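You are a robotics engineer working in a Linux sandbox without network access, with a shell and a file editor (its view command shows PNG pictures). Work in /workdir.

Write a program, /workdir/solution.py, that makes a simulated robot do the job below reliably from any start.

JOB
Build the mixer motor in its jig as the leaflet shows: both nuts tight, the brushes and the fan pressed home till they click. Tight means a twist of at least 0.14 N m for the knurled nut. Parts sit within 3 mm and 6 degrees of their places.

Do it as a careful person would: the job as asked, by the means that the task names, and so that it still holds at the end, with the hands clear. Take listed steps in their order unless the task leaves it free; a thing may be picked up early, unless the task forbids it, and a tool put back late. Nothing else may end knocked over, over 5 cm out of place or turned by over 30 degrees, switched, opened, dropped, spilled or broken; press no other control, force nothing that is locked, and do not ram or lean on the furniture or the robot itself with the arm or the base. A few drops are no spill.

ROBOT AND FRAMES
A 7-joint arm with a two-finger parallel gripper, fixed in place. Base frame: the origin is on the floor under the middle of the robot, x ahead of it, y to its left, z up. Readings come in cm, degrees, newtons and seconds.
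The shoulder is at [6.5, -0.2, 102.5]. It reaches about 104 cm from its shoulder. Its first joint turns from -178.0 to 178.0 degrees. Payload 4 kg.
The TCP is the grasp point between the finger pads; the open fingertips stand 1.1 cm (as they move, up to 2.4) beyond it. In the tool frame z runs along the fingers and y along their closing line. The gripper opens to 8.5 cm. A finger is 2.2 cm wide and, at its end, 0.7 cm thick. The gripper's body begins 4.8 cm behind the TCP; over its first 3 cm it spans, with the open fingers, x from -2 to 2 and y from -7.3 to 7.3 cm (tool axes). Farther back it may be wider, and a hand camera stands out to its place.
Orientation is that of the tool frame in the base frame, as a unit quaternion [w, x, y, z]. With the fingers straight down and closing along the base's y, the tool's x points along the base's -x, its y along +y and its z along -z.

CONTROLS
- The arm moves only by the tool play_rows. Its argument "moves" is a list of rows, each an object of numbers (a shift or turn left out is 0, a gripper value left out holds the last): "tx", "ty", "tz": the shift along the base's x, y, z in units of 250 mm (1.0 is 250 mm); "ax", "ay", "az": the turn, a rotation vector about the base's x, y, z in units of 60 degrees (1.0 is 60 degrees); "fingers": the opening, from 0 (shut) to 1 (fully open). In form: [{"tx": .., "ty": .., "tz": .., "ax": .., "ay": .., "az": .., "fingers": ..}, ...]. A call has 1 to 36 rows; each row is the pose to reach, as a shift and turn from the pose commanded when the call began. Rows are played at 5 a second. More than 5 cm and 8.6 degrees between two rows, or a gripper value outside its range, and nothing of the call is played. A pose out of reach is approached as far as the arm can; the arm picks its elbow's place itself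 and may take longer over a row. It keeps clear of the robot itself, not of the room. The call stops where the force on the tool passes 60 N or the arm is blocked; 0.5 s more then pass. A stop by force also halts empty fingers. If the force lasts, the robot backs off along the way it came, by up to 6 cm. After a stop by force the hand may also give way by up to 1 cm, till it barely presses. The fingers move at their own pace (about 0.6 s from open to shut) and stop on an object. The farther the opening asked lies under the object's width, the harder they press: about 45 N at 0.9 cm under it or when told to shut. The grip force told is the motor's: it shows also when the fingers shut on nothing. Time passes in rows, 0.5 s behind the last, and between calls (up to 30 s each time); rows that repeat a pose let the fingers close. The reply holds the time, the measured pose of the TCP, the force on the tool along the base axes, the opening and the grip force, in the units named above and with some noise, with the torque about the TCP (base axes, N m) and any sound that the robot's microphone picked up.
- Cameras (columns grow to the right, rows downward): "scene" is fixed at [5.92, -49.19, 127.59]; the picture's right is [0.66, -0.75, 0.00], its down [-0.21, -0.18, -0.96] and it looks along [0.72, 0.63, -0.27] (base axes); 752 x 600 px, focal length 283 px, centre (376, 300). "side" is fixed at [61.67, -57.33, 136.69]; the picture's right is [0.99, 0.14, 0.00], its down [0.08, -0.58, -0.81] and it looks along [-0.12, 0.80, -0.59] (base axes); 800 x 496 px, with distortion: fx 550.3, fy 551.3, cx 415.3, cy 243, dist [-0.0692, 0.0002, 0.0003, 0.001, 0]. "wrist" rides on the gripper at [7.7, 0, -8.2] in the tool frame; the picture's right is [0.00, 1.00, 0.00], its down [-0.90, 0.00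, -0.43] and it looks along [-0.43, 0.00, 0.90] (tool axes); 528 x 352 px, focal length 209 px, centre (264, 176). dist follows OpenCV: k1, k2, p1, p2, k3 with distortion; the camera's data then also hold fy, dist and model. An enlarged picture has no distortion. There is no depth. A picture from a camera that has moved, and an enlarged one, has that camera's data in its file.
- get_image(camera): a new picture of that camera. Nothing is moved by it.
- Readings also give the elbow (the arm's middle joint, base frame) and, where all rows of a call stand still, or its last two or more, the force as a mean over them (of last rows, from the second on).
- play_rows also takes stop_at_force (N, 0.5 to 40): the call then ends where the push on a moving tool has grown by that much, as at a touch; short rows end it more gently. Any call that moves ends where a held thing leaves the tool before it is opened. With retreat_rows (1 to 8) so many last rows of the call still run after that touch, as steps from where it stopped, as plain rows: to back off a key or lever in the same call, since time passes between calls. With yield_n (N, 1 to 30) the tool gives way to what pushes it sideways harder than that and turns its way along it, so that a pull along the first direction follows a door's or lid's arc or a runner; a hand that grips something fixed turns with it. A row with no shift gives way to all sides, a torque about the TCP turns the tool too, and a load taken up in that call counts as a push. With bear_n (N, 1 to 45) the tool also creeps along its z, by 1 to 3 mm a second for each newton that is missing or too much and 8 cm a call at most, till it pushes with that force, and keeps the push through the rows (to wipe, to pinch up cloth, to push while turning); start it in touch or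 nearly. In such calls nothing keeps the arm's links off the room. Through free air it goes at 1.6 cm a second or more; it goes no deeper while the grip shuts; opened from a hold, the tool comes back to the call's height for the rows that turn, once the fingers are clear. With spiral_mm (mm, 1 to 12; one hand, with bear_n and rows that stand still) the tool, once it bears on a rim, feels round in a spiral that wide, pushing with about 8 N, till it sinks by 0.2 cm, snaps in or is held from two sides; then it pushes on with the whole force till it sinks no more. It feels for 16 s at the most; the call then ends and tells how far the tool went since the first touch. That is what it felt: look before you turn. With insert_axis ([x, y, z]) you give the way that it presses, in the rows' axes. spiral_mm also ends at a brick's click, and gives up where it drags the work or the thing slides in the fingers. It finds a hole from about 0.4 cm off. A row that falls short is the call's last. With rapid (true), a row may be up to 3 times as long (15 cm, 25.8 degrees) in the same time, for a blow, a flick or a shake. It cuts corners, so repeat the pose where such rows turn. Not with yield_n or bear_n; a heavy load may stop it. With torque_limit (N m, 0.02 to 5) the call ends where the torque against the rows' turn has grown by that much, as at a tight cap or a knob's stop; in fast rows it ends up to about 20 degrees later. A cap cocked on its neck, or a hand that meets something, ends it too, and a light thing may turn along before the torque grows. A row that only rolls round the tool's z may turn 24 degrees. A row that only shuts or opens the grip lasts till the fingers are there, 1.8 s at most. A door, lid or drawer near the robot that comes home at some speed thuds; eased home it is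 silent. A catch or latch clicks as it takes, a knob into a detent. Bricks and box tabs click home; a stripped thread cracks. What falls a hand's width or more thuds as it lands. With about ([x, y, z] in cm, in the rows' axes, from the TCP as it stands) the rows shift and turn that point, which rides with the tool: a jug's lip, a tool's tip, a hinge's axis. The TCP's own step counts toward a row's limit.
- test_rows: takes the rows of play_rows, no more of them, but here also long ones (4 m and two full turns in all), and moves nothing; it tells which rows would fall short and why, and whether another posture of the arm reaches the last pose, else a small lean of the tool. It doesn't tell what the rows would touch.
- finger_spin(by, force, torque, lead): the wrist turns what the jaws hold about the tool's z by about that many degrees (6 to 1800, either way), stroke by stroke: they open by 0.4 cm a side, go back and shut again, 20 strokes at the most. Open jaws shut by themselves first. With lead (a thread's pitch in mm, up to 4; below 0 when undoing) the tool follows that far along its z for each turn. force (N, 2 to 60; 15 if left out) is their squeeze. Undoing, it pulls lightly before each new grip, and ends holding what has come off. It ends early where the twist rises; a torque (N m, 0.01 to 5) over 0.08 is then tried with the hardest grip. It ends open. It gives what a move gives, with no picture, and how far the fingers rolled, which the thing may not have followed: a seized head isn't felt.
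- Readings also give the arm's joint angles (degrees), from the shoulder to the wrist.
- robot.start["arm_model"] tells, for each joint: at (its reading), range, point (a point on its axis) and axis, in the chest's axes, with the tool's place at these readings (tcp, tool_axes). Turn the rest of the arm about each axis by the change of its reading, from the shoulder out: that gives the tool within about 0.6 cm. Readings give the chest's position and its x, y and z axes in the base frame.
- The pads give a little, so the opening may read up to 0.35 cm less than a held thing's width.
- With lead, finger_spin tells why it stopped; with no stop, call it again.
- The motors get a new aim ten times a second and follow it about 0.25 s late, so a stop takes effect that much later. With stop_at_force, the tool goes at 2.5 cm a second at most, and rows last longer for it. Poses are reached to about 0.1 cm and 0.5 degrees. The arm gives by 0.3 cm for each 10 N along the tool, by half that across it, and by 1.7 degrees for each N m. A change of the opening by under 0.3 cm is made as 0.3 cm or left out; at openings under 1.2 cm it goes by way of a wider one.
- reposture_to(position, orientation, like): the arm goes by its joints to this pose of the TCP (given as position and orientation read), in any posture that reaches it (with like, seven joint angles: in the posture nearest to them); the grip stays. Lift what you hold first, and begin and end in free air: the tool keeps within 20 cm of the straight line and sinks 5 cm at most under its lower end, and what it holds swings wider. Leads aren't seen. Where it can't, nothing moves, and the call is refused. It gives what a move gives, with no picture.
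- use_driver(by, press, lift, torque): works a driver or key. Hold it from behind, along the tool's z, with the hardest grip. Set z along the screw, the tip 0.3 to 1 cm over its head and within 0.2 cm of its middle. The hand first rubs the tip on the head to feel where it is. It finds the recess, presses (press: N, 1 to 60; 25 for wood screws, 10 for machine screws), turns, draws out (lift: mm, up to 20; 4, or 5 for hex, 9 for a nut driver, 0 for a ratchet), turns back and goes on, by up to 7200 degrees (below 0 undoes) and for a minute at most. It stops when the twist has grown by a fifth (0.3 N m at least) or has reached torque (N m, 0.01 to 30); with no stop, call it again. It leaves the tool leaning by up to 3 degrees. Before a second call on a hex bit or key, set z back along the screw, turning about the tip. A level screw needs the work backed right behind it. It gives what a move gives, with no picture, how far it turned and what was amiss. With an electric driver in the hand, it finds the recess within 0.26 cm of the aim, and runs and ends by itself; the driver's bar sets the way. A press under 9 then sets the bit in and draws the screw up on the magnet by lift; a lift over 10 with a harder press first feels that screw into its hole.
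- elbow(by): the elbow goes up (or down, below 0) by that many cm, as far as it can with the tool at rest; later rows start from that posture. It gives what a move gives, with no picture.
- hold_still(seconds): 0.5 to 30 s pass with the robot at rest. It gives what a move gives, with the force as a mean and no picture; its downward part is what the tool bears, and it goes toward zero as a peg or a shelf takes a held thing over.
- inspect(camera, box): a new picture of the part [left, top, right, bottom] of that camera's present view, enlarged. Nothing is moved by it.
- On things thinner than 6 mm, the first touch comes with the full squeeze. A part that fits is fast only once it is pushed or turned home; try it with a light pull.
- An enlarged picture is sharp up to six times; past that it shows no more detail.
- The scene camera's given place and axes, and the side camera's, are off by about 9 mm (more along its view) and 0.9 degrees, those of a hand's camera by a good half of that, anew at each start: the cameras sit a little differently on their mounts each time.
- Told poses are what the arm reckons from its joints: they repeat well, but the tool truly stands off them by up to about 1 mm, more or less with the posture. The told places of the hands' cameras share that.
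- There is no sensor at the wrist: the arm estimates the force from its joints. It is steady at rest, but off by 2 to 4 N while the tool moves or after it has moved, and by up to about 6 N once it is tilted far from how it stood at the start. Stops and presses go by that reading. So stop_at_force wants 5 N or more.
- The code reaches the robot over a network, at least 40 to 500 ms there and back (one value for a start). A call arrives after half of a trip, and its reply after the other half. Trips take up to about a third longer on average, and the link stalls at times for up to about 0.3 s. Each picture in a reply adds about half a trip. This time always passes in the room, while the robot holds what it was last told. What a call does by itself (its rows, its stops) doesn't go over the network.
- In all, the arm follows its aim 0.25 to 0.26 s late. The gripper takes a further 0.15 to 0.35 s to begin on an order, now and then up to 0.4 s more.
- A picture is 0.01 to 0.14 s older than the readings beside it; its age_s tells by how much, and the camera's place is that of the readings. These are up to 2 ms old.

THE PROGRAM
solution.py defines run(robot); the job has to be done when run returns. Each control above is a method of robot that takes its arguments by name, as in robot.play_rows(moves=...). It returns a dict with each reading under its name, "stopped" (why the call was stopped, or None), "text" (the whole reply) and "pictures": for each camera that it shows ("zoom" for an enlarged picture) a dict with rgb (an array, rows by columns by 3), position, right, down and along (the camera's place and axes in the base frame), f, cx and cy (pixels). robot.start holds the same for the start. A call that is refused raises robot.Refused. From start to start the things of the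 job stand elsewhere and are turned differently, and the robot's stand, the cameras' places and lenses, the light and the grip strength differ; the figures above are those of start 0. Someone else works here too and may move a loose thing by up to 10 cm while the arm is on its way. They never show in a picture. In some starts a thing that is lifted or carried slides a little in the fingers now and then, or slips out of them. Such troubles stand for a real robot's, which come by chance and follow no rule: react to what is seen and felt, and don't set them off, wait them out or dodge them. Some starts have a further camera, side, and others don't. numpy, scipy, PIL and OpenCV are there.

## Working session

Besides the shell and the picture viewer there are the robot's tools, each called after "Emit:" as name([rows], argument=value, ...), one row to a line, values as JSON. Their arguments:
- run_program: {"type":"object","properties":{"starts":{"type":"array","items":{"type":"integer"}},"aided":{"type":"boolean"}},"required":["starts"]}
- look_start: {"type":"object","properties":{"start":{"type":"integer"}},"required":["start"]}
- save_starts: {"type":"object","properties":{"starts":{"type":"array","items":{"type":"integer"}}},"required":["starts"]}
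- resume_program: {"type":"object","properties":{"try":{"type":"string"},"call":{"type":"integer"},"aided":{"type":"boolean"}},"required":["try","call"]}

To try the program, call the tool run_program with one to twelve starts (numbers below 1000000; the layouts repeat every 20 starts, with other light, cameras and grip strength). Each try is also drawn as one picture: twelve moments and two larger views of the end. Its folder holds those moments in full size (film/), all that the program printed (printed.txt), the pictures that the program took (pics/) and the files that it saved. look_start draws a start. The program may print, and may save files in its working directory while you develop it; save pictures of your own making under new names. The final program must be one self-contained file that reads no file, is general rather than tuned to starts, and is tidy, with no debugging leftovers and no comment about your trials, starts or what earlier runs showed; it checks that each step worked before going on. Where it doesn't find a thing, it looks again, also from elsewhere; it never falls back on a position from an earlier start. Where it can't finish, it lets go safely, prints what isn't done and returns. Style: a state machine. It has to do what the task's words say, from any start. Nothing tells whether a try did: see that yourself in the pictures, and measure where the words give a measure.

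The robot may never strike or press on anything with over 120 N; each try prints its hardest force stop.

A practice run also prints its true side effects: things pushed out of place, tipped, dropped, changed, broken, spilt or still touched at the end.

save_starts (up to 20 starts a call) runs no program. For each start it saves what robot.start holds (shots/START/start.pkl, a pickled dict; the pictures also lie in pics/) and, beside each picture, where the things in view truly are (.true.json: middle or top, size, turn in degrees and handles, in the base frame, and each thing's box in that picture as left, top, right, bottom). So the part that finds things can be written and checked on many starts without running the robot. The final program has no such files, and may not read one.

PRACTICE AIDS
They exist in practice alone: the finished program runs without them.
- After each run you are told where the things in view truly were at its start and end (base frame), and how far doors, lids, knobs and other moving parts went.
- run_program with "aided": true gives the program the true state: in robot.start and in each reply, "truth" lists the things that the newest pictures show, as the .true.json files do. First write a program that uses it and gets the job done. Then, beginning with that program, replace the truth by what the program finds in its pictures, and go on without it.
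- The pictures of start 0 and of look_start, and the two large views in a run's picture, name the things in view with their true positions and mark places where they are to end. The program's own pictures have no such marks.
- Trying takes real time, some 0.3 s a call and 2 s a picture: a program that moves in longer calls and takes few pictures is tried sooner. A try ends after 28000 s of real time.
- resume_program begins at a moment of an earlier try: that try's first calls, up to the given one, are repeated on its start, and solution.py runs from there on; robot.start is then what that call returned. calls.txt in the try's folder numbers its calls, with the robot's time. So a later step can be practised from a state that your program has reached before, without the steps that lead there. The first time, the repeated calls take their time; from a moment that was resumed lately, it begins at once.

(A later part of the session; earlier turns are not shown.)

```bash
cd /workdir && cat src/48_colour.py src/50_survey.py src/55_census.py
```

```text
# ---------------------------------------------------------------- colours, measured against the table's blue

def ramp(x, start, end):
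    return np.clip((x - start) / (end - start), 0, 1)


def table_colour(pictures):
    """The mean colour of the bluest things in sight."""
    pixels = np.vstack([rgb[::4, ::4, :3].reshape(-1, 3) for rgb in pictures]).astype(np.float32) + 2
    pixels = pixels[pixels.sum(1) > np.percentile(pixels.sum(1), 25)]
    blueness = pixels[:, 2] / pixels[:, 0]
    return np.median(pixels[blueness > np.percentile(blueness, 85) * 0.9], axis=0)


HUES = {
    "table": lambda light, warm, green: ramp(warm, 0.32, 0.18) * ramp(light, -1.2, -0.8),
    "pale": lambda light, warm, green: ramp(warm, 0.2, 0.36) * ramp(warm, 0.85, 0.7) * ramp(light, -0.7, -0.3),
    "dark": lambda light, warm, green: ramp(light - np.clip(warm, 0, 0.4), -0.7, -1.1) * ramp(warm, 1.1, 0.8),
    "wood": lambda light, warm, green: ramp(warm, 0.7, 0.85) * ramp(warm, 1.4, 1.2) * ramp(green, 0, 0.03) * ramp(light, -0.8, -0.5),
    "brown": lambda light, warm, green: ramp(warm, 0.7, 0.85) * ramp(green, 0.04, 0.01) * ramp(green, -0.17, -0.11),
    "red": lambda light, warm, green: ramp(warm, 0.7, 1.0) * ramp(green, -0.1, -0.2),
    "copper": lambda light, warm, green: ramp(warm, 1.1, 1.3) * ramp(green, -0.17, -0.08),
}


def hue_map(view, *hues):
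    """How far each pixel has one of these hues, from 0 to 1."""
    r, g, b = np.moveaxis(np.log((cv2.GaussianBlur(view.rgb, (0, 0), 0.7).astype(np.float32) + 2) / view.eye.table), -1, 0)
    light, warm = (r + g + b) / 3, r - b
    table = np.abs(warm) < 0.15
    if table.mean() > 0.05:
        light = light - np.percentile(light[table], 60)
    return np.minimum(sum(HUES[hue](light, warm, g - (r + b) / 2) for hue in hues), 1).astype(np.float32)


def silhouette(view, solid, placed, grow=0.0):
    """The pixels that a solid covers, with a rim of `grow` cm."""
    local = carry(inv(view.camera) @ placed, solid.skin)
    local = local[local[:, 2] > 3]
    pixels = np.round(view.pixels(local)).astype(int)
    mask = np.zeros(view.rgb.shape[:2], np.uint8)
    inside = view.holds(pixels, -1)
    if not inside.any():
        return mask > 0
    mask[pixels[inside, 1], pixels[inside, 0]] = 1
    scale = view.f / local[inside, 2].min()
    bridge = 1.7 * solid.step * scale + 1
    mask = cv2.distanceTransform(1 - mask, cv2.DIST_L2, 3) <= bridge + grow * scale
    return binary_fill_holes(cv2.distanceTransform(mask.astype(np.uint8), cv2.DIST_L2, 3) > bridge)


# ---------------------------------------------------------------- survey and calibration

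def on_plane(view, pixels, height):
    camera = view.camera
    rays = np.c_[(pixels - view.centre) / view.f, np.ones(len(pixels))] @ camera[:3, :3].T
    return camera[:3, 3] + rays * (height - camera[2, 3]) / np.minimum(rays[:, 2:], -1e-3)


def table_height(views):
    """The height at which the views agree best on the marks of the blue table top."""
    marks = []
    for view in views:
        grey = np.log(view.smooth(1.5).sum(-1) + 10)
        table = cv2.blur(hue_map(view, "table"), (21, 21)) > 0.8
        marks.append(np.where(table, np.clip(grey - cv2.GaussianBlur(grey, (0, 0), 6), -0.1, 0.1), 0).astype(np.float32))
    pixels = np.stack(np.meshgrid(np.arange(4, views[0].size[0], 6), np.arange(4, views[0].size[1], 6)), -1).reshape(-1, 2)
    heights = views[0].camera[2, 3] - np.arange(22, 65, 0.4)
    scores = np.zeros(len(heights))
    for i, view in enumerate(views):
        own = marks[i][pixels[:, 1], pixels[:, 0]]
        spots = pixels[own != 0]
        for other, mark in zip(views[i + 1:i + 4], marks[i + 1:i + 4]):
            if len(spots) > 50 and apart(other.tool, view.tool) > 5:
                grid = np.stack([other.project(on_plane(view, spots, z)) for z in heights]).astype(np.float32)
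                scores += cv2.remap(mark, grid[..., 0], grid[..., 1], cv2.INTER_LINEAR) @ own[own != 0]
    return float(heights[scores.argmax()])


def find_jig(views, table):
    """The best match to the jig among the patches of bare wood."""
    best = (None, 0.0)
    for view in views:
        wood = cv2.blur(hue_map(view, "wood"), (3, 3)) > 0.5
        for patch in cv2.findContours(wood.astype(np.uint8), cv2.RETR_EXTERNAL, cv2.CHAIN_APPROX_SIMPLE)[0]:
            outline = on_plane(view, patch[:, 0].astype(float), table + 1.5)[:, :2].astype(np.float32)
            (x, y), (length, width), angle = cv2.minAreaRect(outline)
            if length < width:
                length, width, angle = width, length, angle + 90
            if abs(length - 15.5) < 3 and abs(width - 10.5) < 3:
                found = search(SOLIDS["jig"], pose((x, y, table), turn(Z, angle)), [view], 1.8, 0.3, (-3, 0, 3), 1.8)
                best = max(best, found, key=lambda pair: pair[1])
    return best[0]


def calibrate(eye, views, jig):
    """Set the camera's mount so that all views agree on the jig. Returns the jig's pose and the misfit."""
    solid = SOLIDS["jig"]
    marks = np.array([(a * 6.5, b * 4, 1.8) for a in (1, -1) for b in (1, -1)] + [(*at, 1.8) for at in FEET])
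    seen = []
    for view in views:
        placed, _ = search(solid, jig, [view], 2.4, 0.3, (-2.5, 0, 2.5), 2.1)
        placed, share = refine(solid, placed, [view], (1, 1, 1, 1.5, 1.5, 2), 0.5)
        if share > 0.4:
            seen.append((view, view.project(carry(placed, marks))))
    if len(seen) < 5:
        return jig, math.inf
    sigma = np.array([0.6, 0.6, 0.9, 0.6, 0.6, 0.6, 3, 3, 3, 5])

    def unpack(x):
        return eye.told @ twist(x[:6]), nudged(jig, np.r_[x[6:9], 0, 0, x[9]])

    def misfits(x):
        mount, placed = unpack(x)
        local = [carry(inv(view.tool @ mount) @ placed, marks) for view, _ in seen]
        return np.concatenate([((view.pixels(p) - pixels) * p[:, 2:] / view.f).ravel() for (view, pixels), p in zip(seen, local)])

    x = least_squares(lambda x: np.r_[misfits(x) / 0.08, x / sigma], np.zeros(10), loss="soft_l1").x
    eye.mount, placed = unpack(x)
    eye.doubt = 0.25
    return placed, float(np.median(np.abs(misfits(x))))


# ---------------------------------------------------------------- finding the things on the bench

# How many there are of a kind, its hues, the attitudes in which it rests, and those in which it may lie
# after a fall; each attitude with the turn about the vertical after which it looks the same (0: any turn).
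Kind = namedtuple("Kind", "count hues rests falls", defaults=([],))
UPRIGHT, LYING, INVERTED = np.eye(3), turn(Y, 90), turn(Y, 180)
KINDS = {
    "board": Kind(1, ("wood",), [(UPRIGHT, 360)]),
    "block": Kind(1, ("brown",), [(UPRIGHT, 90)]),
    "armature": Kind(1, ("dark", "copper", "pale", "wood"), [(LYING, 360)]),
    "field coil": Kind(1, ("dark", "copper", "pale"), [(UPRIGHT, 180)]),
    "lower bracket": Kind(1, ("pale",), [(UPRIGHT, 180)], [(turn(X, 98.3), 360), (turn(Y, 92.4), 360)]),
    "upper bracket": Kind(1, ("pale",), [(UPRIGHT, 180)], [(turn(Y, 32.9), 360)]),
    "air baffle": Kind(1, ("pale",), [(UPRIGHT, 180)]),
    "fan": Kind(1, ("pale",), [(UPRIGHT, 30)]),
    "brush": Kind(2, ("red",), [(UPRIGHT, 360)], [(turn(Y, -90), 90)]),
    "bearing": Kind(2, ("pale", "dark"), [(UPRIGHT, 0)]),
    "nut": Kind(2, ("pale",), [(UPRIGHT, 0), (INVERTED, 0), (LYING, 360)]),
    "sleeve": Kind(2, ("dark",), [(UPRIGHT, 0), (LYING, 180)]),
}
ROUND = ("bearing", "armature", "sleeve", "nut")
PIVOTS = {"brush": (-0.85, 0, 0.7), "armature": (0, 0, 7.3)}      # the middle of what shows best, if not of the whole


def at_rest(solid, rotation, point):
    """The pose in which a solid, turned so, has its middle over the point and its foot at the point's height."""
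    lowest = (solid.skin @ rotation[2]).min() - solid.cell / 2
    return pose(np.r_[point[:2] - rotation[:2] @ solid.middle, point[2] - lowest], rotation)


def ups(kind, attitudes, near):
    """The directions of a thing's own that may point up in these attitudes; of a round thing's, those nearest to `near`."""
    return [turn(Z, yaw) @ attitude[2] for attitude, _ in attitudes
            for yaw in ([heading(near) - heading(attitude[2])] if kind in ROUND else range(0, 360, KINDS[kind].rests[0][1]))]


def likely_turns(kind, placed):
    """The pose, and those that a thing of this kind is easily mistaken in."""
    yaws = {"brush": range(0, 360, 30), "armature": (0, 180), "board": (0, 180), "fan": (0, 10, 20)}.get(kind, (0,))
    return [nudged(placed, (0, 0, 0, 0, 0, yaw), PIVOTS.get(kind, (0, 0, 0))) for yaw in yaws]


def other_rests(bench, kind, placed):
    """All the poses in which a thing of this kind could rest where this one is."""
    solid, poses = SOLIDS[kind], []
    pivot = PIVOTS.get(kind, solid.middle)
    point = carry(placed, pivot)
    for attitude, period in KINDS[kind].rests + KINDS[kind].falls:
        for yaw in np.arange(0, period or 1, np.clip(90 / solid.size, 10, 30)):
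            flat = at_rest(solid, turn(Z, yaw) @ attitude, np.r_[point[:2], bench.support(point, kind)])
            poses.append(pose((point - carry(flat, pivot)) * (1, 1, 0)) @ flat)
    return poses


def likelihood(bench, kind, placed, views, screens):
    """How far a fit is to be trusted: less where it is mostly hidden, or sunk into what it stands on."""
    solid = SOLIDS[kind]
    shown, whole = (sum(len(view.visible(solid, placed, others)) for view in views) for others in (screens, ()))
    sunk = bench.support(carry(placed, solid.middle), kind) - carry(placed, solid.skin)[:, 2].min()
    return min(1.0, 1.5 * shown / max(whole, 1)) * (0.75 if sunk > 0.8 else 1)


class Chart:
    """What some views show of the bench, laid out on a grid."""

    def __init__(self, bench, views, centre, reach, cell=0.4):
        self.bench, self.views, self.cell = bench, views, cell
        across = np.arange(-reach, reach + cell / 2, cell)
        self.points = np.stack(np.meshgrid(centre[0] + across, centre[1] + across, [bench.height], indexing="ij"), -1)[:, :, 0]
        self.open = [np.ones(view.rgb.shape[:2], np.float32) for view in views]

    def blank(self, thing):
        """Count the pixels of a known thing as telling nothing about others."""
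        for view, pixels in zip(self.views, self.open):
            pixels[silhouette(view, thing.solid, thing.pose, 0.15)] = 0

    def keep_to(self, outline):
        """Count the pixels beyond the table's edge as telling nothing."""
        for view, pixels in zip(self.views, self.open):
            grid = np.stack(np.meshgrid(np.arange(2, view.size[0], 4), np.arange(2, view.size[1], 4)), -1)
            inside = inset(outline, on_plane(view, grid.reshape(-1, 2), self.bench.height)).reshape(grid.shape[:2]) > 0.4
            pixels *= cv2.resize(inside.astype(np.float32), tuple(view.size), interpolation=cv2.INTER_NEAREST)

    def gather(self, maps, points):
        """The mean of the views' maps at these points, and how many views show each."""
        total, count = np.zeros(points.shape[:2], np.float32), np.zeros(points.shape[:2], np.float32)
        for view, values, pixels in zip(self.views, maps, self.open):
            frame = inv(view.camera).astype(np.float32)
            grid = view.pixels(points.astype(np.float32) @ frame[:3, :3].T + frame[:3, 3]).astype(np.float32)
            total += cv2.remap(values * pixels, grid, None, cv2.INTER_LINEAR)
            count += cv2.remap(pixels, grid, None, cv2.INTER_LINEAR)
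        return total / np.maximum(count, 0.3), count

    def hue(self, *hues):
        return self.gather([hue_map(view, *hues) for view in self.views], self.points)

    def stencil(self, kind, rotation):
        """The top of a thing and a rim round it, in cells: for each, its height (or -1)."""
        solid = SOLIDS[kind]
        skin = solid.skin[solid.skin[:, 0] < 0] if kind == "brush" else solid.skin
        points = carry(at_rest(solid, rotation, np.zeros(3)), skin)
        points = points[points[:, 2] < 8]
        half = int(np.abs(points[:, :2]).max() / self.cell) + 5
        cells = np.round(points[:, :2] / self.cell).astype(int) + half
        top = np.full((2 * half + 1,) * 2, -1, np.float32)
        np.maximum.at(top, tuple(cells.T), points[:, 2])
        top = cv2.morphologyEx(top, cv2.MORPH_CLOSE, np.ones((3, 3) if solid.step > 0.2 else (1, 1)))
        away, nearest = distance_transform_edt(top < 0, return_indices=True)
        return top, np.where((away > 1.1) & (away < 3.1), top[tuple(nearest)], -1)

    def proposals(self, kind, attitudes, most):
        """Poses at which the kind's hues fill its outline and stop at its rim, the likeliest first."""
        solid, maps = SOLIDS[kind], [hue_map(view, *KINDS[kind].hues) for view in self.views]
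        floor = self.points.copy()
        if solid.size < 4:
            floor[..., 2] = self.bench.support(self.points, kind)
        layers, found, allowed = {}, [], inset(self.bench.outline, self.points) > 0
        for rest, period in attitudes:
            best, turns = np.full(allowed.shape, -1.0), np.zeros(allowed.shape)
            for yaw in np.arange(0, period or 1, np.clip(50 / solid.size, 4, 30)):
                means = []
                for heights in self.stencil(kind, turn(Z, yaw) @ rest):
                    levels, total, weight = np.round(heights / 0.8), 0, 0
                    for level in np.unique(levels[heights >= 0]):
                        if level not in layers:
                            value, count = self.gather(maps, floor + 0.8 * level * Z)
                            layers[level] = np.dstack([value, np.ones_like(value)]) * np.minimum(count / 1.5, 1)[..., None]
                        kernel = ((levels == level) & (heights >= 0)).astype(np.float32) / (heights >= 0).sum()
                        sums = cv2.filter2D(layers[level], -1, kernel, borderType=cv2.BORDER_CONSTANT)
                        total, weight = total + sums[..., 0], weight + sums[..., 1]
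                    means.append(total / np.maximum(weight, 0.6))
                score = np.where(allowed, means[0] - 0.7 * means[1], -1)
                turns[score > best] = yaw
                best = np.maximum(best, score)
            peaks = np.argwhere((best > 0.12) & (best == maximum_filter(best, 2 * int(solid.size / 2 / self.cell) + 3)))
            found += [(best[i, j], at_rest(solid, turn(Z, turns[i, j]) @ rest, floor[i, j]), period) for i, j in peaks]
        return sorted(found, key=lambda f: -f[0])[:most]

    def confirm(self, kind, guess, period, *ignored):
        """Fit a proposal to the edges in the views that show it best. Returns the pose and how well it fits."""
        solid = SOLIDS[kind]
        middle = carry(guess, solid.middle)
        points = carry(guess, solid.skin[::max(1, len(solid.skin) // 60)])
        views = sorted(self.views, key=lambda view: between(view.camera[:3, 3] - middle, Z) / 90 - view.holds(view.project(points)).mean())[:4]
        screens = self.bench.screens(middle, *ignored)
        grain, step = max(0.2, solid.size / 45), np.clip(25 / solid.size, 2, 10)
        tried = [search(solid, start, views, 5 * grain, grain, (-step, 0, step) if period else (0,), 2 * grain, screens)
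                 for start in likely_turns(kind, guess)]
        placed, score = max(tried, key=lambda pair: pair[1])
        return placed, score * likelihood(self.bench, kind, placed, views, screens)


def inset(outline, points):
    """How far points lie inside a convex outline."""
    sides = np.roll(outline, -1, 0) - outline
    normals = sides[:, ::-1] * (-1, 1) / np.linalg.norm(sides, axis=1, keepdims=True)
    normals *= np.sign(((outline.mean(0) - outline) * normals).sum(1))[:, None]
    depth = np.full(points.shape[:-1], np.inf)
    for corner, normal in zip(outline, normals):
        depth = np.minimum(depth, (points[..., :2] - corner) @ normal)
    return depth


def table_outline(chart):
    blue, count = chart.hue("table")
    cells = cv2.morphologyEx(((blue > 0.8) & (count > 0.9)).astype(np.uint8), cv2.MORPH_OPEN, np.ones((7, 7)))
    return cv2.convexHull(np.vstack([chart.bench.outline, chart.points[cells > 0][:, :2]]).astype(np.float32))[:, 0]


def find_leaflet(chart, viewer):
    """The leaflet stands on its long edge and faces the viewer: table before its foot, paper behind."""
    (blue, count), (paper, _) = chart.hue("table"), chart.hue("pale")
    seen = np.minimum(count, 1)
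    ahead = chart.points - viewer
    cells = np.arange(-round(26 / chart.cell), round(26 / chart.cell) + 1) * chart.cell
    offsets = np.stack(np.meshgrid(cells, cells, [0.0], indexing="ij"), -1)[:, :, 0]
    best = (0.0, None)
    for yaw in range(0, 360, 3):
        x, y, _ = np.moveaxis(offsets @ turn(Z, yaw), -1, 0)
        sheet = (np.abs(x) < 21) & (y > 0) & (y < 3)
        around = (np.abs(x) < 25) & (np.abs(y) < 3) & ~sheet
        score = sum(cv2.filter2D(hue * seen, -1, (zone / zone.sum()).astype(np.float32), borderType=cv2.BORDER_CONSTANT)
                    for hue, zone in ((paper - blue, sheet), (blue - paper, around)))
        score[ahead @ turn(Z, yaw)[:, 1] < 0.5 * np.hypot(ahead[..., 0], ahead[..., 1])] = 0
        if score.max() > best[0]:
            best = (score.max(), pose(chart.points.reshape(-1, 3)[score.argmax()], turn(Z, yaw) @ turn(X, 62.5)))
    note("leaflet", score=best[0])
    return [Thing("leaflet", best[1])] if best[0] > 1.05 else []


def overlaps(thing, other):
    """Whether two things would have to fill the same space."""
    small, big = sorted((thing, other), key=lambda one: one.solid.size)
    if np.linalg.norm(thing.centre - other.centre) < 0.6 * small.solid.size + 0.3:
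        return True
    return big.solid.covers(carry(inv(big.pose), small.skin)).mean() > 0.35


def census(chart, wanted, fallen):
    """Find the wanted kinds (a list, with repeats), perhaps also as they lie after a fall, and put them on the bench."""
    bench, wanted, new = chart.bench, list(wanted), []
    chart.keep_to(bench.outline)
    for thing in bench.things:
        if thing.kind not in ("jig", "board"):
            chart.blank(thing)
    small = [kind for kind in KINDS if KINDS[kind].count == 2]
    for kinds in [[kind] for kind in KINDS if kind not in small] + [small]:
        found = []
        for kind in set(kinds) & set(wanted):
            groups = [KINDS[kind].rests] + [[attitude] for attitude in KINDS[kind].falls if fallen]
            for hue, guess, period in [one for group in groups for one in chart.proposals(kind, group, 30 if kind in small else 4)]:
                placed, edge = chart.confirm(kind, guess, period)
                found.append((edge + 0.3 * hue, Thing(kind, placed)))
        found.sort(key=lambda pair: -pair[0])
        note("census", kinds=kinds, found=found)
        for score, thing in found:
            if score > 0.36 and thing.kind in wanted and not any(overlaps(thing, other) for other in bench.things + bench.mirages):
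                wanted.remove(thing.kind)
                new.append(thing)
                bench.things.append(thing)
                if thing.kind != "board":
                    chart.blank(thing)
    return new


def still_there(chart, thing):
    placed, score = chart.confirm(thing.kind, thing.pose, 0, thing)
    return score > 0.22 and np.linalg.norm(carry(placed, thing.solid.middle) - thing.centre) < 1.0


def settled(bench, kind, placed):
    """The nearest pose in which the thing rests on its support alone, and by how many cm it differs."""
    solid, options = SOLIDS[kind], []
    middle = carry(placed, solid.middle)
    for up in ups(kind, KINDS[kind].rests + KINDS[kind].falls, placed[2, :3]):
        flat = at_rest(solid, swing(placed[:3, :3] @ up, Z) @ placed[:3, :3], np.r_[middle[:2], bench.support(middle, kind)])
        options.append((flat, farthest(solid, flat, placed)))
    return min(options, key=lambda pair: pair[1])


def rests_well(kind, rotation):
    return any(between(up, rotation[2, :3]) < 2 for up in ups(kind, KINDS[kind].rests, rotation[2, :3]))


def fit_closely(bench, thing, views):
    """Fit a loose thing to close views. Returns its pose, the share of its contour found, and whether it rests as it should."""
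    kind, solid, screens = thing.kind, thing.solid, bench.screens(thing.centre, thing)
    rough = max(0.14, solid.size / 40)

    def best_of(guesses, keep, best=(None, -1.0)):
        tried = [search(solid, guess, views, max(1.15, 6 * rough), rough, (0,), 5 * rough, screens, bench.height - 0.25) for guess in guesses]
        for guess, _ in sorted(tried, key=lambda pair: -pair[1])[:keep]:
            placed, share = refine(solid, guess, views, (0.4, 0.4, 0.4, 6, 6, 5), 0.3, screens)
            best = max(best, (placed, share * likelihood(bench, kind, placed, views, screens)), key=lambda pair: pair[1])
        return best

    def doubtful(placed, share):
        return share < 0.4 or settled(bench, kind, placed)[1] > 0.3

    best = best_of(likely_turns(kind, thing.pose), 2)
    if doubtful(*best) or kind in ("nut", "sleeve", "brush"):
        best = best_of(other_rests(bench, kind, thing.pose), 3, best)
    if doubtful(*best):
        best = best_of([nudged(best[0], np.r_[0, 0, 0, turn(Z, yaw) @ X * angle], solid.middle)
                        for angle in np.array([0.5, 1]) * min(24, 110 / solid.size) for yaw in range(0, 360, 45)], 3, best)
    placed, share = best
    if kind == "sleeve" and placed[:3, 2] @ (Z if abs(placed[2, 2]) > 0.15 else thing.pose[:3, 2]) < 0:
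        placed = placed @ shift(z=solid.high[2]) @ spin(X, 180)     # its ends look alike
    flat, off = settled(bench, kind, placed)
    note("free fit", share=share, off=off)
    if off < 0.45:
        flat, flat_share = refine(solid, flat, views, (0.3, 0.3, 0.003, 0.02, 0.02, 3), 0.2, screens)
        if off < 0.3 or flat_share > share - 0.06:
            return flat, flat_share, rests_well(kind, flat)
    return placed, share, False
```

```bash
cd /workdir && cat src/70_hand.py src/90_run.py; sed -n 1,250p src/80_job.py
```

```text
# ---------------------------------------------------------------- the hand at work

SQUEEZE = {"air baffle": 0.6, "fan": 0.9}       # how far under a thing's width the fingers are told to go, if not 1 cm


def fit_in_hand(view, thing, grip, guess, screens, spread, usual):
    """The pose of a held thing, and the share of its contour found.

    One picture tells distances poorly, so the plainest account that fits is taken: the thing lies within
    `spread` of the guess; or, with less than the `usual` share there, it has sunk and turned, or slid any way.
    """
    axes, pivot = view.tool[:3, :3], (*grip.at, (grip.z0 + grip.z1) / 2)
    span = np.arange(-20, 21) * 0.11
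    offsets = np.array([(x, 0, z) for x in span for z in span]) @ axes.T
    doubts = 0.06 * np.hypot(offsets[:, 0], offsets[:, 1]) + np.where(offsets[:, 2] > 0, 0.06, -0.02) * offsets[:, 2]

    def placing(x):
        """For a shift, then turns about the closing line, the thing's axis and the tool's x."""
        return nudged(guess, np.r_[x[:3], rotvec(turn(axes[:, 1], x[3]) @ turn(guess[:3, 2], x[4]) @ turn(axes[:, 0], x[5]))], pivot)

    def scan(pitches, rolls):
        turns = [np.array([0, 0, 0, pitch, roll, 0.0]) for pitch in pitches for roll in rolls]
        scores = np.array([sweep(thing.solid, placing(x), offsets, [view], 0.11, screens) - doubts for x in turns])
        best, offset = np.unravel_index(scores.argmax(), scores.shape)
        return np.r_[offsets[offset], turns[best][3:]]

    def fit(start, sigma, margin):
        x, share = align([(view, thing.solid, placing, screens)], (*sigma, 0.4), 0.3, start)
        return share - margin, placing(x), share

    near = fit(None, (*spread, 1), 0)
    if near[0] > 0.92 * usual:
        return near[1:]
    step = float(np.clip(18 / thing.solid.size, 2.0, 8))
    slid = scan(np.arange(-round(45 / step), round(45 / step) + 1) * step, [0])
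    if thing.kind not in ROUND:
        slid = scan([slid[3]], np.arange(-5, 6) * 2.5)
        slid = scan(slid[3] + np.arange(-3, 4) * step, [slid[4]])
    fits = [near, fit(slid, (0.04, 0.04, 2, 20, 6), 0.06), fit(slid, (2, 2, 2, 20, 6), 0.16)]
    note("hand fit", shares=[found[2] for found in fits])
    return max(fits, key=lambda found: found[0])[1:]


class Worker:
    """Looking, carrying and gripping, with a record of the bench and of what the hand holds."""

    def __init__(self, robot):
        self.arm, self.bench = Arm(robot), None
        self.held = self.grasp = self.hold = self.origin = None
        self.unsure, self.shares = False, []

    def room(self, *ignored):
        load = carry(inv(self.hold), self.held.solid.skin[::2]) if self.held else None
        return Room(self.bench, self.held, *ignored, load=load)

    # -- moving

    def approach(self, goal, opening=None):
        """Follow a free way toward the goal. Returns whether the tool got there."""
        arm = self.arm
        for _ in range(4):
            path = route(arm, self.room(), goal, opening or arm.opening, 2.5 if self.held else 4.0)
            if arm.play(path or [goal], opening) or not arm.shied:
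                break
        if arm.stopped and not arm.shied:
            raise Trouble("the arm was stopped on its way")
        if 1.0 < apart(arm.tool, goal) < 4.0:
            arm.go(goal, 2.0)
        return apart(arm.tool, goal) < 1.0 and np.linalg.norm(rotvec(goal @ inv(arm.tool))) < 5

    def rise(self, anew=False):
        """Go up into the free air, and take the arm's usual posture there if it has lost it, or `anew`."""
        arm = self.arm
        bearing, roll = arm.here()[[0, 5]]
        if arm.joints[5] < 0 and abs(arm.joints[4]) > 60:       # a mirrored wrist has its range on the other side
            roll = min(roll, -60) if arm.joints[6] > 0 else max(roll, 60)
        arrived = self.approach(arm.from_polar([bearing, 45, arm.shoulder[2] + 8, 0, 0, np.clip(roll, -140, 140)]))
        if (anew or arm.twisted or not arrived) and arm.tool[2, 3] > arm.shoulder[2]:
            arm.reposture()

    def travel(self, goal, opening=None):
        """Go there past everything. The fingers narrow at the start of the way, but widen at its end."""
        arm = self.arm
        narrow = opening if opening is not None and opening < arm.opening else None
        if arm.twisted or not self.approach(goal, narrow):
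            self.rise(anew=True)
            if not self.approach(goal, narrow):
                raise Trouble("the arm fell short")
        if opening is not None and opening > arm.opening + 0.3:
            arm.set_fingers(opening)

    def edge_on(self, goal, pace, force=7):
        """Go straight on toward the goal until the tool is really held up. Returns whether it got there."""
        arm = self.arm
        for _ in range(8):
            before = apart(arm.tool, goal)
            if arm.go(goal, pace, stop_at_force=force):
                return True
            if before - apart(arm.tool, goal) < 0.07:
                break
        return False

    # -- looking

    def viewpoints(self, point, distance):
        """Poses from which the hand camera has this point before it, clear of the fingers."""
        arm = self.arm
        bearing = arm.polar(pose(point))[0]
        ray = unit(arm.eye.mount[:3, :3] @ (0, -0.1, 1))
        for lean in (0, -15, -30, -45, 15):
            for roll in range(-140, 141, 35):
                rotation = arm.from_polar([bearing, 1, 0, 0, lean, roll])[:3, :3]
                yield pose(point - rotation @ (arm.eye.mount[:3, 3] + ray * distance), rotation), abs(lean) / 60

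    def view_of(self, thing, earlier, margin):
        """Go where the thing shows well, from a new side, and take its picture."""
        arm, room = self.arm, self.room()
        points = carry(thing.pose, thing.solid.contours(carry(inv(thing.pose), thing.centre + 30 * Z))[:, :3])
        middle, size = (points.min(0) + points.max(0)) / 2, np.linalg.norm(np.ptp(points, axis=0)) / 2
        screens, ranked, roll = self.bench.screens(middle, thing), [], arm.here()[5]
        for extra in (0, 4, 8, 14):
            for tool, cost in self.viewpoints(middle, 12.4 + 1.3 * (size + margin) + extra):
                sight = carry(tool, arm.eye.mount[:3, 3]) - middle
                cost += extra / 10 + strain(arm, tool) + apart(tool, arm.tool) / 60 + abs(arm.polar(tool)[5] - roll) / 250
                cost += sum(max(0, 42 - between(sight, view.camera[:3, 3] - middle)) / 14 for view in earlier)
                cost += max(0, between(sight, Z) - 35) / 15
                ranked.append((cost, tool))
        best_cost, best = math.inf, None
        for cost, tool in sorted(ranked, key=lambda pair: pair[0]):
            if cost < best_cost and room.gap(tool, FULL_OPEN) > 2.5:
                hidden = np.zeros(len(points[::8]), bool)
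                for solid, at in screens:
                    hidden |= solid.hides(carry(inv(at), points[::8] + 0.1 * Z), carry(inv(at) @ tool, arm.eye.mount[:3, 3]))
                if cost + 4 * hidden.mean() < best_cost:
                    best_cost, best = cost + 4 * hidden.mean(), tool
        if best is None:
            raise Trouble(f"there is no place from which to see the {thing.kind}")
        self.travel(best, FULL_OPEN)
        return arm.look_at(points, margin)

    def views_of(self, thing, margin=2.0):
        first = self.view_of(thing, [], margin)
        return [first, self.view_of(thing, [first], margin)]

    # -- gripping

    def take(self, thing, grasp):
        """Pick the thing up, after a last look at it from close by; after a miss, a little lower."""
        arm, opening = self.arm, open_wide(grasp.grip)
        thing.tried.append(thing.pose @ grasp.hold)
        self.travel(thing.pose @ grasp.hold @ shift(z=-4.5), opening)
        view = arm.look_at(thing.skin[::10], 0.8)
        screens = self.bench.screens(thing.centre, thing)
        placed, share = refine(thing.solid, thing.pose, [view], (0.15, 0.15, 0.02, 0.2, 0.2, 0.5), 0.3, screens)
        note("pre-grasp", thing, placed, share, [view])
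        if share < 0.33:
            raise Trouble(f"the {thing.kind} is no longer there")
        thing.pose = placed
        goal = shift(z=-0.07 * (thing.misses % 3)) @ thing.pose @ grasp.hold
        if not self.edge_on(goal, 0.4):
            thing.misses = 0
            arm.go(arm.tool @ shift(z=-4), 1.0)
            raise Trouble(f"the fingers met something at the {thing.kind}")
        for _ in range(3):
            if apart(goal, arm.tool) > 0.06:
                arm.go(goal, 0.5)
        arm.set_fingers(max(0.0, grasp.grip.width - SQUEEZE.get(thing.kind, 1.0)))
        note("closed", width=arm.opening, want=grasp.grip.width, force=arm.force, err=arm.tool[:3, 3] - goal[:3, 3])
        if not -0.5 < arm.opening - grasp.grip.width < 0.25:
            arm.set_fingers(opening)
            arm.go(arm.tool @ shift(z=-4), 1.0)
            thing.misses += 1
            raise Trouble(f"the fingers missed the {thing.kind}")
        hold = inv(thing.pose) @ arm.tool
        hold = hold @ shift(y=carry(inv(hold), (*grasp.grip.at, grasp.grip.z1))[1])
        self.held, self.grasp, self.hold, self.shares = thing, grasp, hold, [0.4]
        arm.gripping, thing.tried = True, []
        self.check_hold((0.08, 0.08, 0.015, 0.3))
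        self.origin = arm.tool
        arm.go(shift(z=4) @ arm.tool, 0.7)

    def check_hold(self, spread=None, least=0.0):
        """See how the thing lies in the fingers, and record that if it has moved by `least`. Returns whether it has slid."""
        arm, thing, before = self.arm, self.held, self.hold
        notable = 0.1 + 0.025 * thing.solid.size
        if spread is None:      # seen from right above, a small thing hardly shows its height
            sight = arm.tool[:3, :3] @ (arm.eye.mount[:3, 3] - carry(inv(self.hold), thing.solid.middle))
            spread = (0.03, 0.03, 0.3 if thing.solid.size > 3 else 0.02 + 0.28 * ramp(between(sight, Z), 15, 32), 2.0)
        for _ in range(2):
            view = arm.look_at(carry(arm.tool @ inv(self.hold), thing.solid.skin[::10]), 1.0)
            guess = view.tool @ inv(self.hold)
            screens = self.bench.screens(guess[:3, 3], thing)
            placed, share = fit_in_hand(view, thing, self.grasp.grip, guess, screens, spread, max(self.shares))
            self.shares.append(share)
            moved = farthest(thing.solid, guess, placed)
            note("in hand", thing, placed, share, [view], by=moved, slid=(inv(view.tool) @ placed @ self.hold)[:3, 3], turn=rotvec(inv(view.tool) @ placed @ self.hold))
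            if share > 0.3 and moved > least * notable:
                self.hold = inv(placed) @ view.tool
            if moved < 0.6:
                break
        thing.pose = arm.tool @ inv(self.hold)
        swung = between(self.hold[2, :3], self.grasp.hold[2, :3]) > (4 if thing.kind == "armature" else 20)
        pinch = (*self.grasp.grip.at, self.grasp.grip.z1)
        self.unsure = share < 0.3 or swung or math.dist(carry(inv(self.hold), pinch), carry(inv(self.grasp.hold), pinch)) > 1.0
        slid = farthest(thing.solid, inv(before), inv(self.hold)) > notable
        if slid or self.unsure:
            note("SLID", kind=thing.kind, by=farthest(thing.solid, inv(before), inv(self.hold)), unsure=self.unsure)
        return slid

    def let_go(self):
        arm, thing, width = self.arm, self.held, self.grasp.grip.width
        thing.pose, arm.gripping = arm.tool @ inv(self.hold), False
        self.held = self.grasp = self.hold = None
        arm.set_fingers(min(FULL_OPEN, width + 0.8))


def run(robot):
    job, state = Job(robot), "survey"
    while state:
        state = job.advance(state)
    for flaw in job.flaws:
        print(f"Not done: {flaw}.")
    left = [step.title for step in STEPS[len(job.done):]]
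    if left:
        print(f"Not done: {', '.join(left)}. Stopped because {job.reason}.")


# ---------------------------------------------------------------- the state machine

PECKS = [(0.11, angle) for angle in (0, 180, 60, 240, 120, 300)] + [(0.22, angle) for angle in range(0, 360, 40)]
BRUSH_TRIES = [(0, 0), (0, 0.14), (0, -0.14), (0.13, 0.05), (-0.13, 0.05), (0, 0.28), (0, -0.26),
               (0.13, 0.2), (-0.13, 0.2), (0.13, -0.12), (-0.13, -0.12), (0.25, 0.05), (-0.25, 0.05)]
CIRCLES = [(radius, angle) for radius in (0.1, 0.2) for angle in range(0, 360, 45)]
SPAN = (-34, 104)                                          # the bearings that the survey takes in
RINGS = ((42, -8, 18), (53, -13, 15), (62, -18, 13))       # distance, lean and spacing of the survey's views
FAIR = 4.0                                                 # a grasp that costs more is worth a regrasp
PATIENCE = 12                                              # troubles in one step before the job is given up
MENDS = {"bearing": "seat", "nut": "screw", "brush": "pinch", "fan": "seat"}


class Job(Worker):
    """Each state is a method that returns the name of the next state."""

    def __init__(self, robot):
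        super().__init__(robot)
        self.jig = self.part = self.views = self.chosen = self.placing = self.bias = self.reason = None
        self.done, self.flaws = [], []
        self.staging = self.entering = self.fast = False
        self.troubles = self.searches = self.mends = 0

    @property
    def step(self):
        return STEPS[len(self.done)]

    @property
    def frame(self):
        """The motor's frame: that of the lower bracket, once it stands in the jig."""
        return self.done[0].pose if self.done else self.jig.pose @ shift(z=1.0)

    def advance(self, state):
        """Run one state. Returns the next one, which after a trouble is its remedy."""
        try:
            return getattr(self, state)()
        except (Trouble, self.arm.robot.Refused, ArithmeticError, LookupError, ValueError, cv2.error) as trouble:
            note(f"TROUBLE in {state}: {trouble}" + ("" if isinstance(trouble, Trouble) else traceback.format_exc()[-600:]))
            self.troubles, self.reason = self.troubles + 1, str(trouble)
            if self.troubles > PATIENCE + 6:
                return None
            if self.troubles > PATIENCE + (3 if self.arm.gripping else 0):
                return "leave"
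            return getattr(trouble, "remedy", "recover")

    # -- after a trouble

    def recover(self):
        if self.held:
            return "withdraw" if self.entering else "set_down"
        return "verify" if self.entering else "choose" if self.bench else "survey"

    def withdraw(self):
        """Draw the part back out the way it came, to put it down and take it anew."""
        self.entering = not self.edge_on(self.backed_off(), 0.3, 12)
        return "release" if self.entering else "set_down"

    def slipped(self):
        """The part has left the fingers: it may be on its way into the motor, or anywhere on the table."""
        thing = self.held
        thing.pose, thing.examined = self.arm.tool @ inv(self.hold), False
        self.held = self.grasp = self.hold = None
        self.arm.go(shift(z=3) @ self.arm.tool, 0.8)
        self.entering = bool(self.placing) and math.dist(thing.centre[:2], self.jig.centre[:2]) < 9
        if self.entering:
            return "trace"
        self.bench.things.remove(thing)
        return "survey"

    def leave(self):
        """Ease down whatever is still in the hand, and draw the hand clear."""
        if self.arm.gripping:
            self.edge_on(pose(Z * (self.bench.height - self.room().lowest(self.arm.tool, self.arm.opening))) @ self.arm.tool, 0.4)
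            self.let_go()
        self.held = None
        if self.bench:
            self.rise()
        return None

    # -- finding things

    def glide(self, polar):
        """Move through the free air high over the bench."""
        arm = self.arm
        for _ in range(4):
            if arm.play(eased(arm, arm.here(), np.array(polar, float), 4.0), FULL_OPEN):
                return
            if not arm.shied:
                break
        raise Trouble("the arm was stopped on its way")

    def survey(self):
        """Take pictures all over the table; each new search does so from other places."""
        arm, level, self.entering = self.arm, self.arm.shoulder[2] + 4.5, False
        if self.bench:
            self.rise()
        else:
            arm.go(shift(z=max(0.0, level + 2 - arm.tool[2, 3])) @ arm.tool, 3.0, FULL_OPEN)
            arm.reposture(0)
        self.views, span = [], SPAN
        for ring, (distance, lean, spacing) in enumerate(RINGS):
            bearings = np.arange(span[1] - self.searches * 0.4 % 1 * spacing, span[0] - spacing / 2, -spacing)
            bearings, views = bearings[::-1] if ring == 1 else bearings, []
            for bearing in bearings:
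                self.glide([bearing, distance - 2 * (self.searches % 3), level, 0, lean, 0])
                views.append(arm.look([132, 12 - 6 * ring, 396, 188 - 6 * ring]))
            if arm.eye.table is None:
                arm.eye.table = table_colour([view.rgb for view in views])
            seen = [bearing for bearing, view in zip(bearings, views) if hue_map(view, "table")[:120, 130:400].mean() > 0.05]
            span = np.clip((min(seen) - 18, max(seen) + 18), *SPAN) if seen else span
            self.views += [view for view in views if hue_map(view, "table").mean() > 0.02]
        self.searches += 1
        return "take_stock" if self.bench else "calibrate"

    def calibrate(self):
        """Find the jig, and with it the true place of the hand camera."""
        arm, views = self.arm, []
        placed = find_jig(self.views, table_height(self.views))
        if placed is None:
            raise Trouble("the jig is not in sight")
        jig = Thing("jig", placed)
        bearing, top = arm.polar(placed)[0], placed[:3, 3] + 1.8 * Z
        for roll, lean, height in ((-120, (0, 0), 22), (-120, (0, 0), 36), (0, (0, 0), 36), (0, (0, 0), 22),
                                   (0, (30, 0), 21), (0, (-30, 0), 21), (0, (0, -28), 21), (120, (0, 0), 22)):
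            rotation = arm.from_polar([bearing, 1, 0, *lean, roll])[:3, :3]
            self.glide(arm.polar(pose(top + rotation[:, 2] * height / rotation[2, 2], rotation)))
            arm.raise_elbow(6)
            views.append(arm.look_at(jig.skin[::20], 2.0))
        jig.pose, misfit = calibrate(arm.eye, views, placed)
        note("calibrated", jig=jig.pose[:3, 3], misfit=misfit)
        if misfit > 0.12:
            raise Trouble("the views of the jig disagree")
        self.jig, self.bench = jig, Bench(jig.pose[2, 3])
        self.bench.things.append(jig)
        return "take_stock"

    def missing(self):
        return [kind for kind in KINDS for _ in range(KINDS[kind].count - len(self.bench.all(kind)))]

    def take_stock(self):
        """Strike out what is no longer in its place, and find what is missing."""
        bench = self.bench
        if not bench.all("leaflet"):
            bench.things += find_leaflet(Chart(bench, self.views, self.jig.centre, 70, 0.8), self.arm.shoulder)
        chart = Chart(bench, self.views, self.jig.centre, 62)
        bench.outline = table_outline(chart)
        bench.things = [thing for thing in bench.things if thing.fitted or thing.kind not in KINDS or still_there(chart, thing)]
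        if self.searches > 2:
            bench.mirages = []
        new = census(chart, self.missing(), self.searches > 1)
        stock(self, new)
        self.views = None
        return "survey" if self.searches == 1 and (self.missing() or not bench.all("leaflet")) else "choose"

    def examine(self, thing):
        """Look at a loose thing from close by, to see just how it lies."""
        views = self.views_of(thing)
        placed, share, flat = fit_closely(self.bench, thing, views)
        note("located", thing, placed, share, views, flat=flat)
        if share < 0.33:
            self.bench.things.remove(thing)
            self.bench.mirages.append(thing)
            raise Trouble(f"the {thing.kind} is not where it was seen", "survey")
        thing.pose, thing.flat, thing.examined = placed, flat, True

    # -- choosing what to pick up, and how

    def choose(self):
        self.entering, self.placing = False, None
        if len(self.done) == len(STEPS) or self.troubles > PATIENCE:
            return "leave"
        loose = [thing for thing in self.bench.loose() if thing.kind == self.step.kind]
        if not loose:
            self.reason = f"no {self.step.kind} is to be found"
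            return "survey" if self.searches < 6 else "leave"
        self.arm.raise_elbow(35)
        self.part = min(loose, key=lambda thing: np.linalg.norm(thing.centre - self.jig.centre) - 30 * thing.shifts)
        self.examine(self.part)
        return "plan"

    def step_cost(self, thing, *ignored):
        return grasp_for_step(self.arm, self.room(thing, *ignored), thing, self.step, self.frame)

    def stage(self, thing):
        """Where to shift a thing: the step's part so that the step can follow, any other out of the way."""
        def sequel(shifted):
            if thing is self.part:
                return min(self.step_cost(shifted, thing)[0], 12 - 3 * shifted.pose[2, 2])
            distance = np.linalg.norm(shifted.centre - self.part.centre)
            return 6 * ramp(distance, 16, 8) + (1 - shifted.pose[2, 2]) * (thing.kind not in ("armature", "sleeve"))

        return Staging(self.arm, self.bench, thing, sequel)

    def neighbours(self, thing):
        """The other loose things, the nearest first, each with its distance."""
        tree = cKDTree(thing.skin)
        others = [(tree.query(other.skin)[0].min(), other) for other in self.bench.loose() if other is not thing]
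        return sorted(others, key=lambda pair: pair[0])

    def way_to_shift(self, thing, chain=()):
        """The thing and a grasp to shift it by; or, if others hinder that, one of them and a grasp for that."""
        near = [other for distance, other in self.neighbours(thing) if distance < 6 and other not in chain]
        loads = [other for other in near if lies_on(other, thing)]
        if not loads and thing.shifts < 3:
            grasp = self.stage(thing).grasp()[1]
            if grasp:
                return thing, grasp
        for other in (loads or near)[:3] if len(chain) < 2 else ():
            found = self.way_to_shift(other, (*chain, thing))
            if found:
                return found
        return None

    def next_move(self):
        """What to pick up next, by which grasp, and whether it is only to be shifted."""
        part, loose = self.part, self.bench.loose()
        for thing in loose if not self.done else ():
            found = thing is not part and crowds(thing, self.frame) and self.way_to_shift(thing, (part,))
            if found:
                return (*found, True)
        cost, grasp = self.step_cost(part)
        ready = grasp and (part.flat or part.shifts > 1) and not any(lies_on(other, part) for other in loose if other is not part)
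        if ready and (cost < FAIR or part.shifts):
            return part, grasp, False
        if part.shifts and not grasp:
            for thing in sorted(loose, key=lambda thing: min(np.linalg.norm(thing.centre - at.centre) for at in (part, self.jig)))[1:5]:
                found = self.step_cost(part, thing)[1] and self.way_to_shift(thing, (part,))
                if found:
                    return (*found, True)
        found = self.way_to_shift(part)
        if found:
            return (*found, True)
        if grasp:
            return part, grasp, False
        raise Trouble(f"there is no way to grasp the {part.kind}")

    def plan(self):
        """Settle on the next move, looking closely at whatever the hand or the thing would pass narrowly."""
        doubtful = [other for distance, other in self.neighbours(self.part) if distance < 1.0 and not other.examined]
        if not doubtful:
            thing, grasp, self.staging = self.next_move()
            self.chosen = (thing, grasp)
            tools = [thing.pose @ grasp.hold @ shift(z=-back) for back in (0, 2, 4.5)]
            doubtful = [other for other in self.bench.loose() if not other.examined
                        and (other is thing or min(hand_gap(tool, open_wide(grasp.grip), other.skin) for tool in tools) < 0.9)]
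            note("grasp", kind=thing.kind, staging=self.staging, pitch=grasp.pitch, hold=grasp.hold[:3, 3], polar=self.arm.polar(tools[0]))
        for other in doubtful:
            self.examine(other)
```

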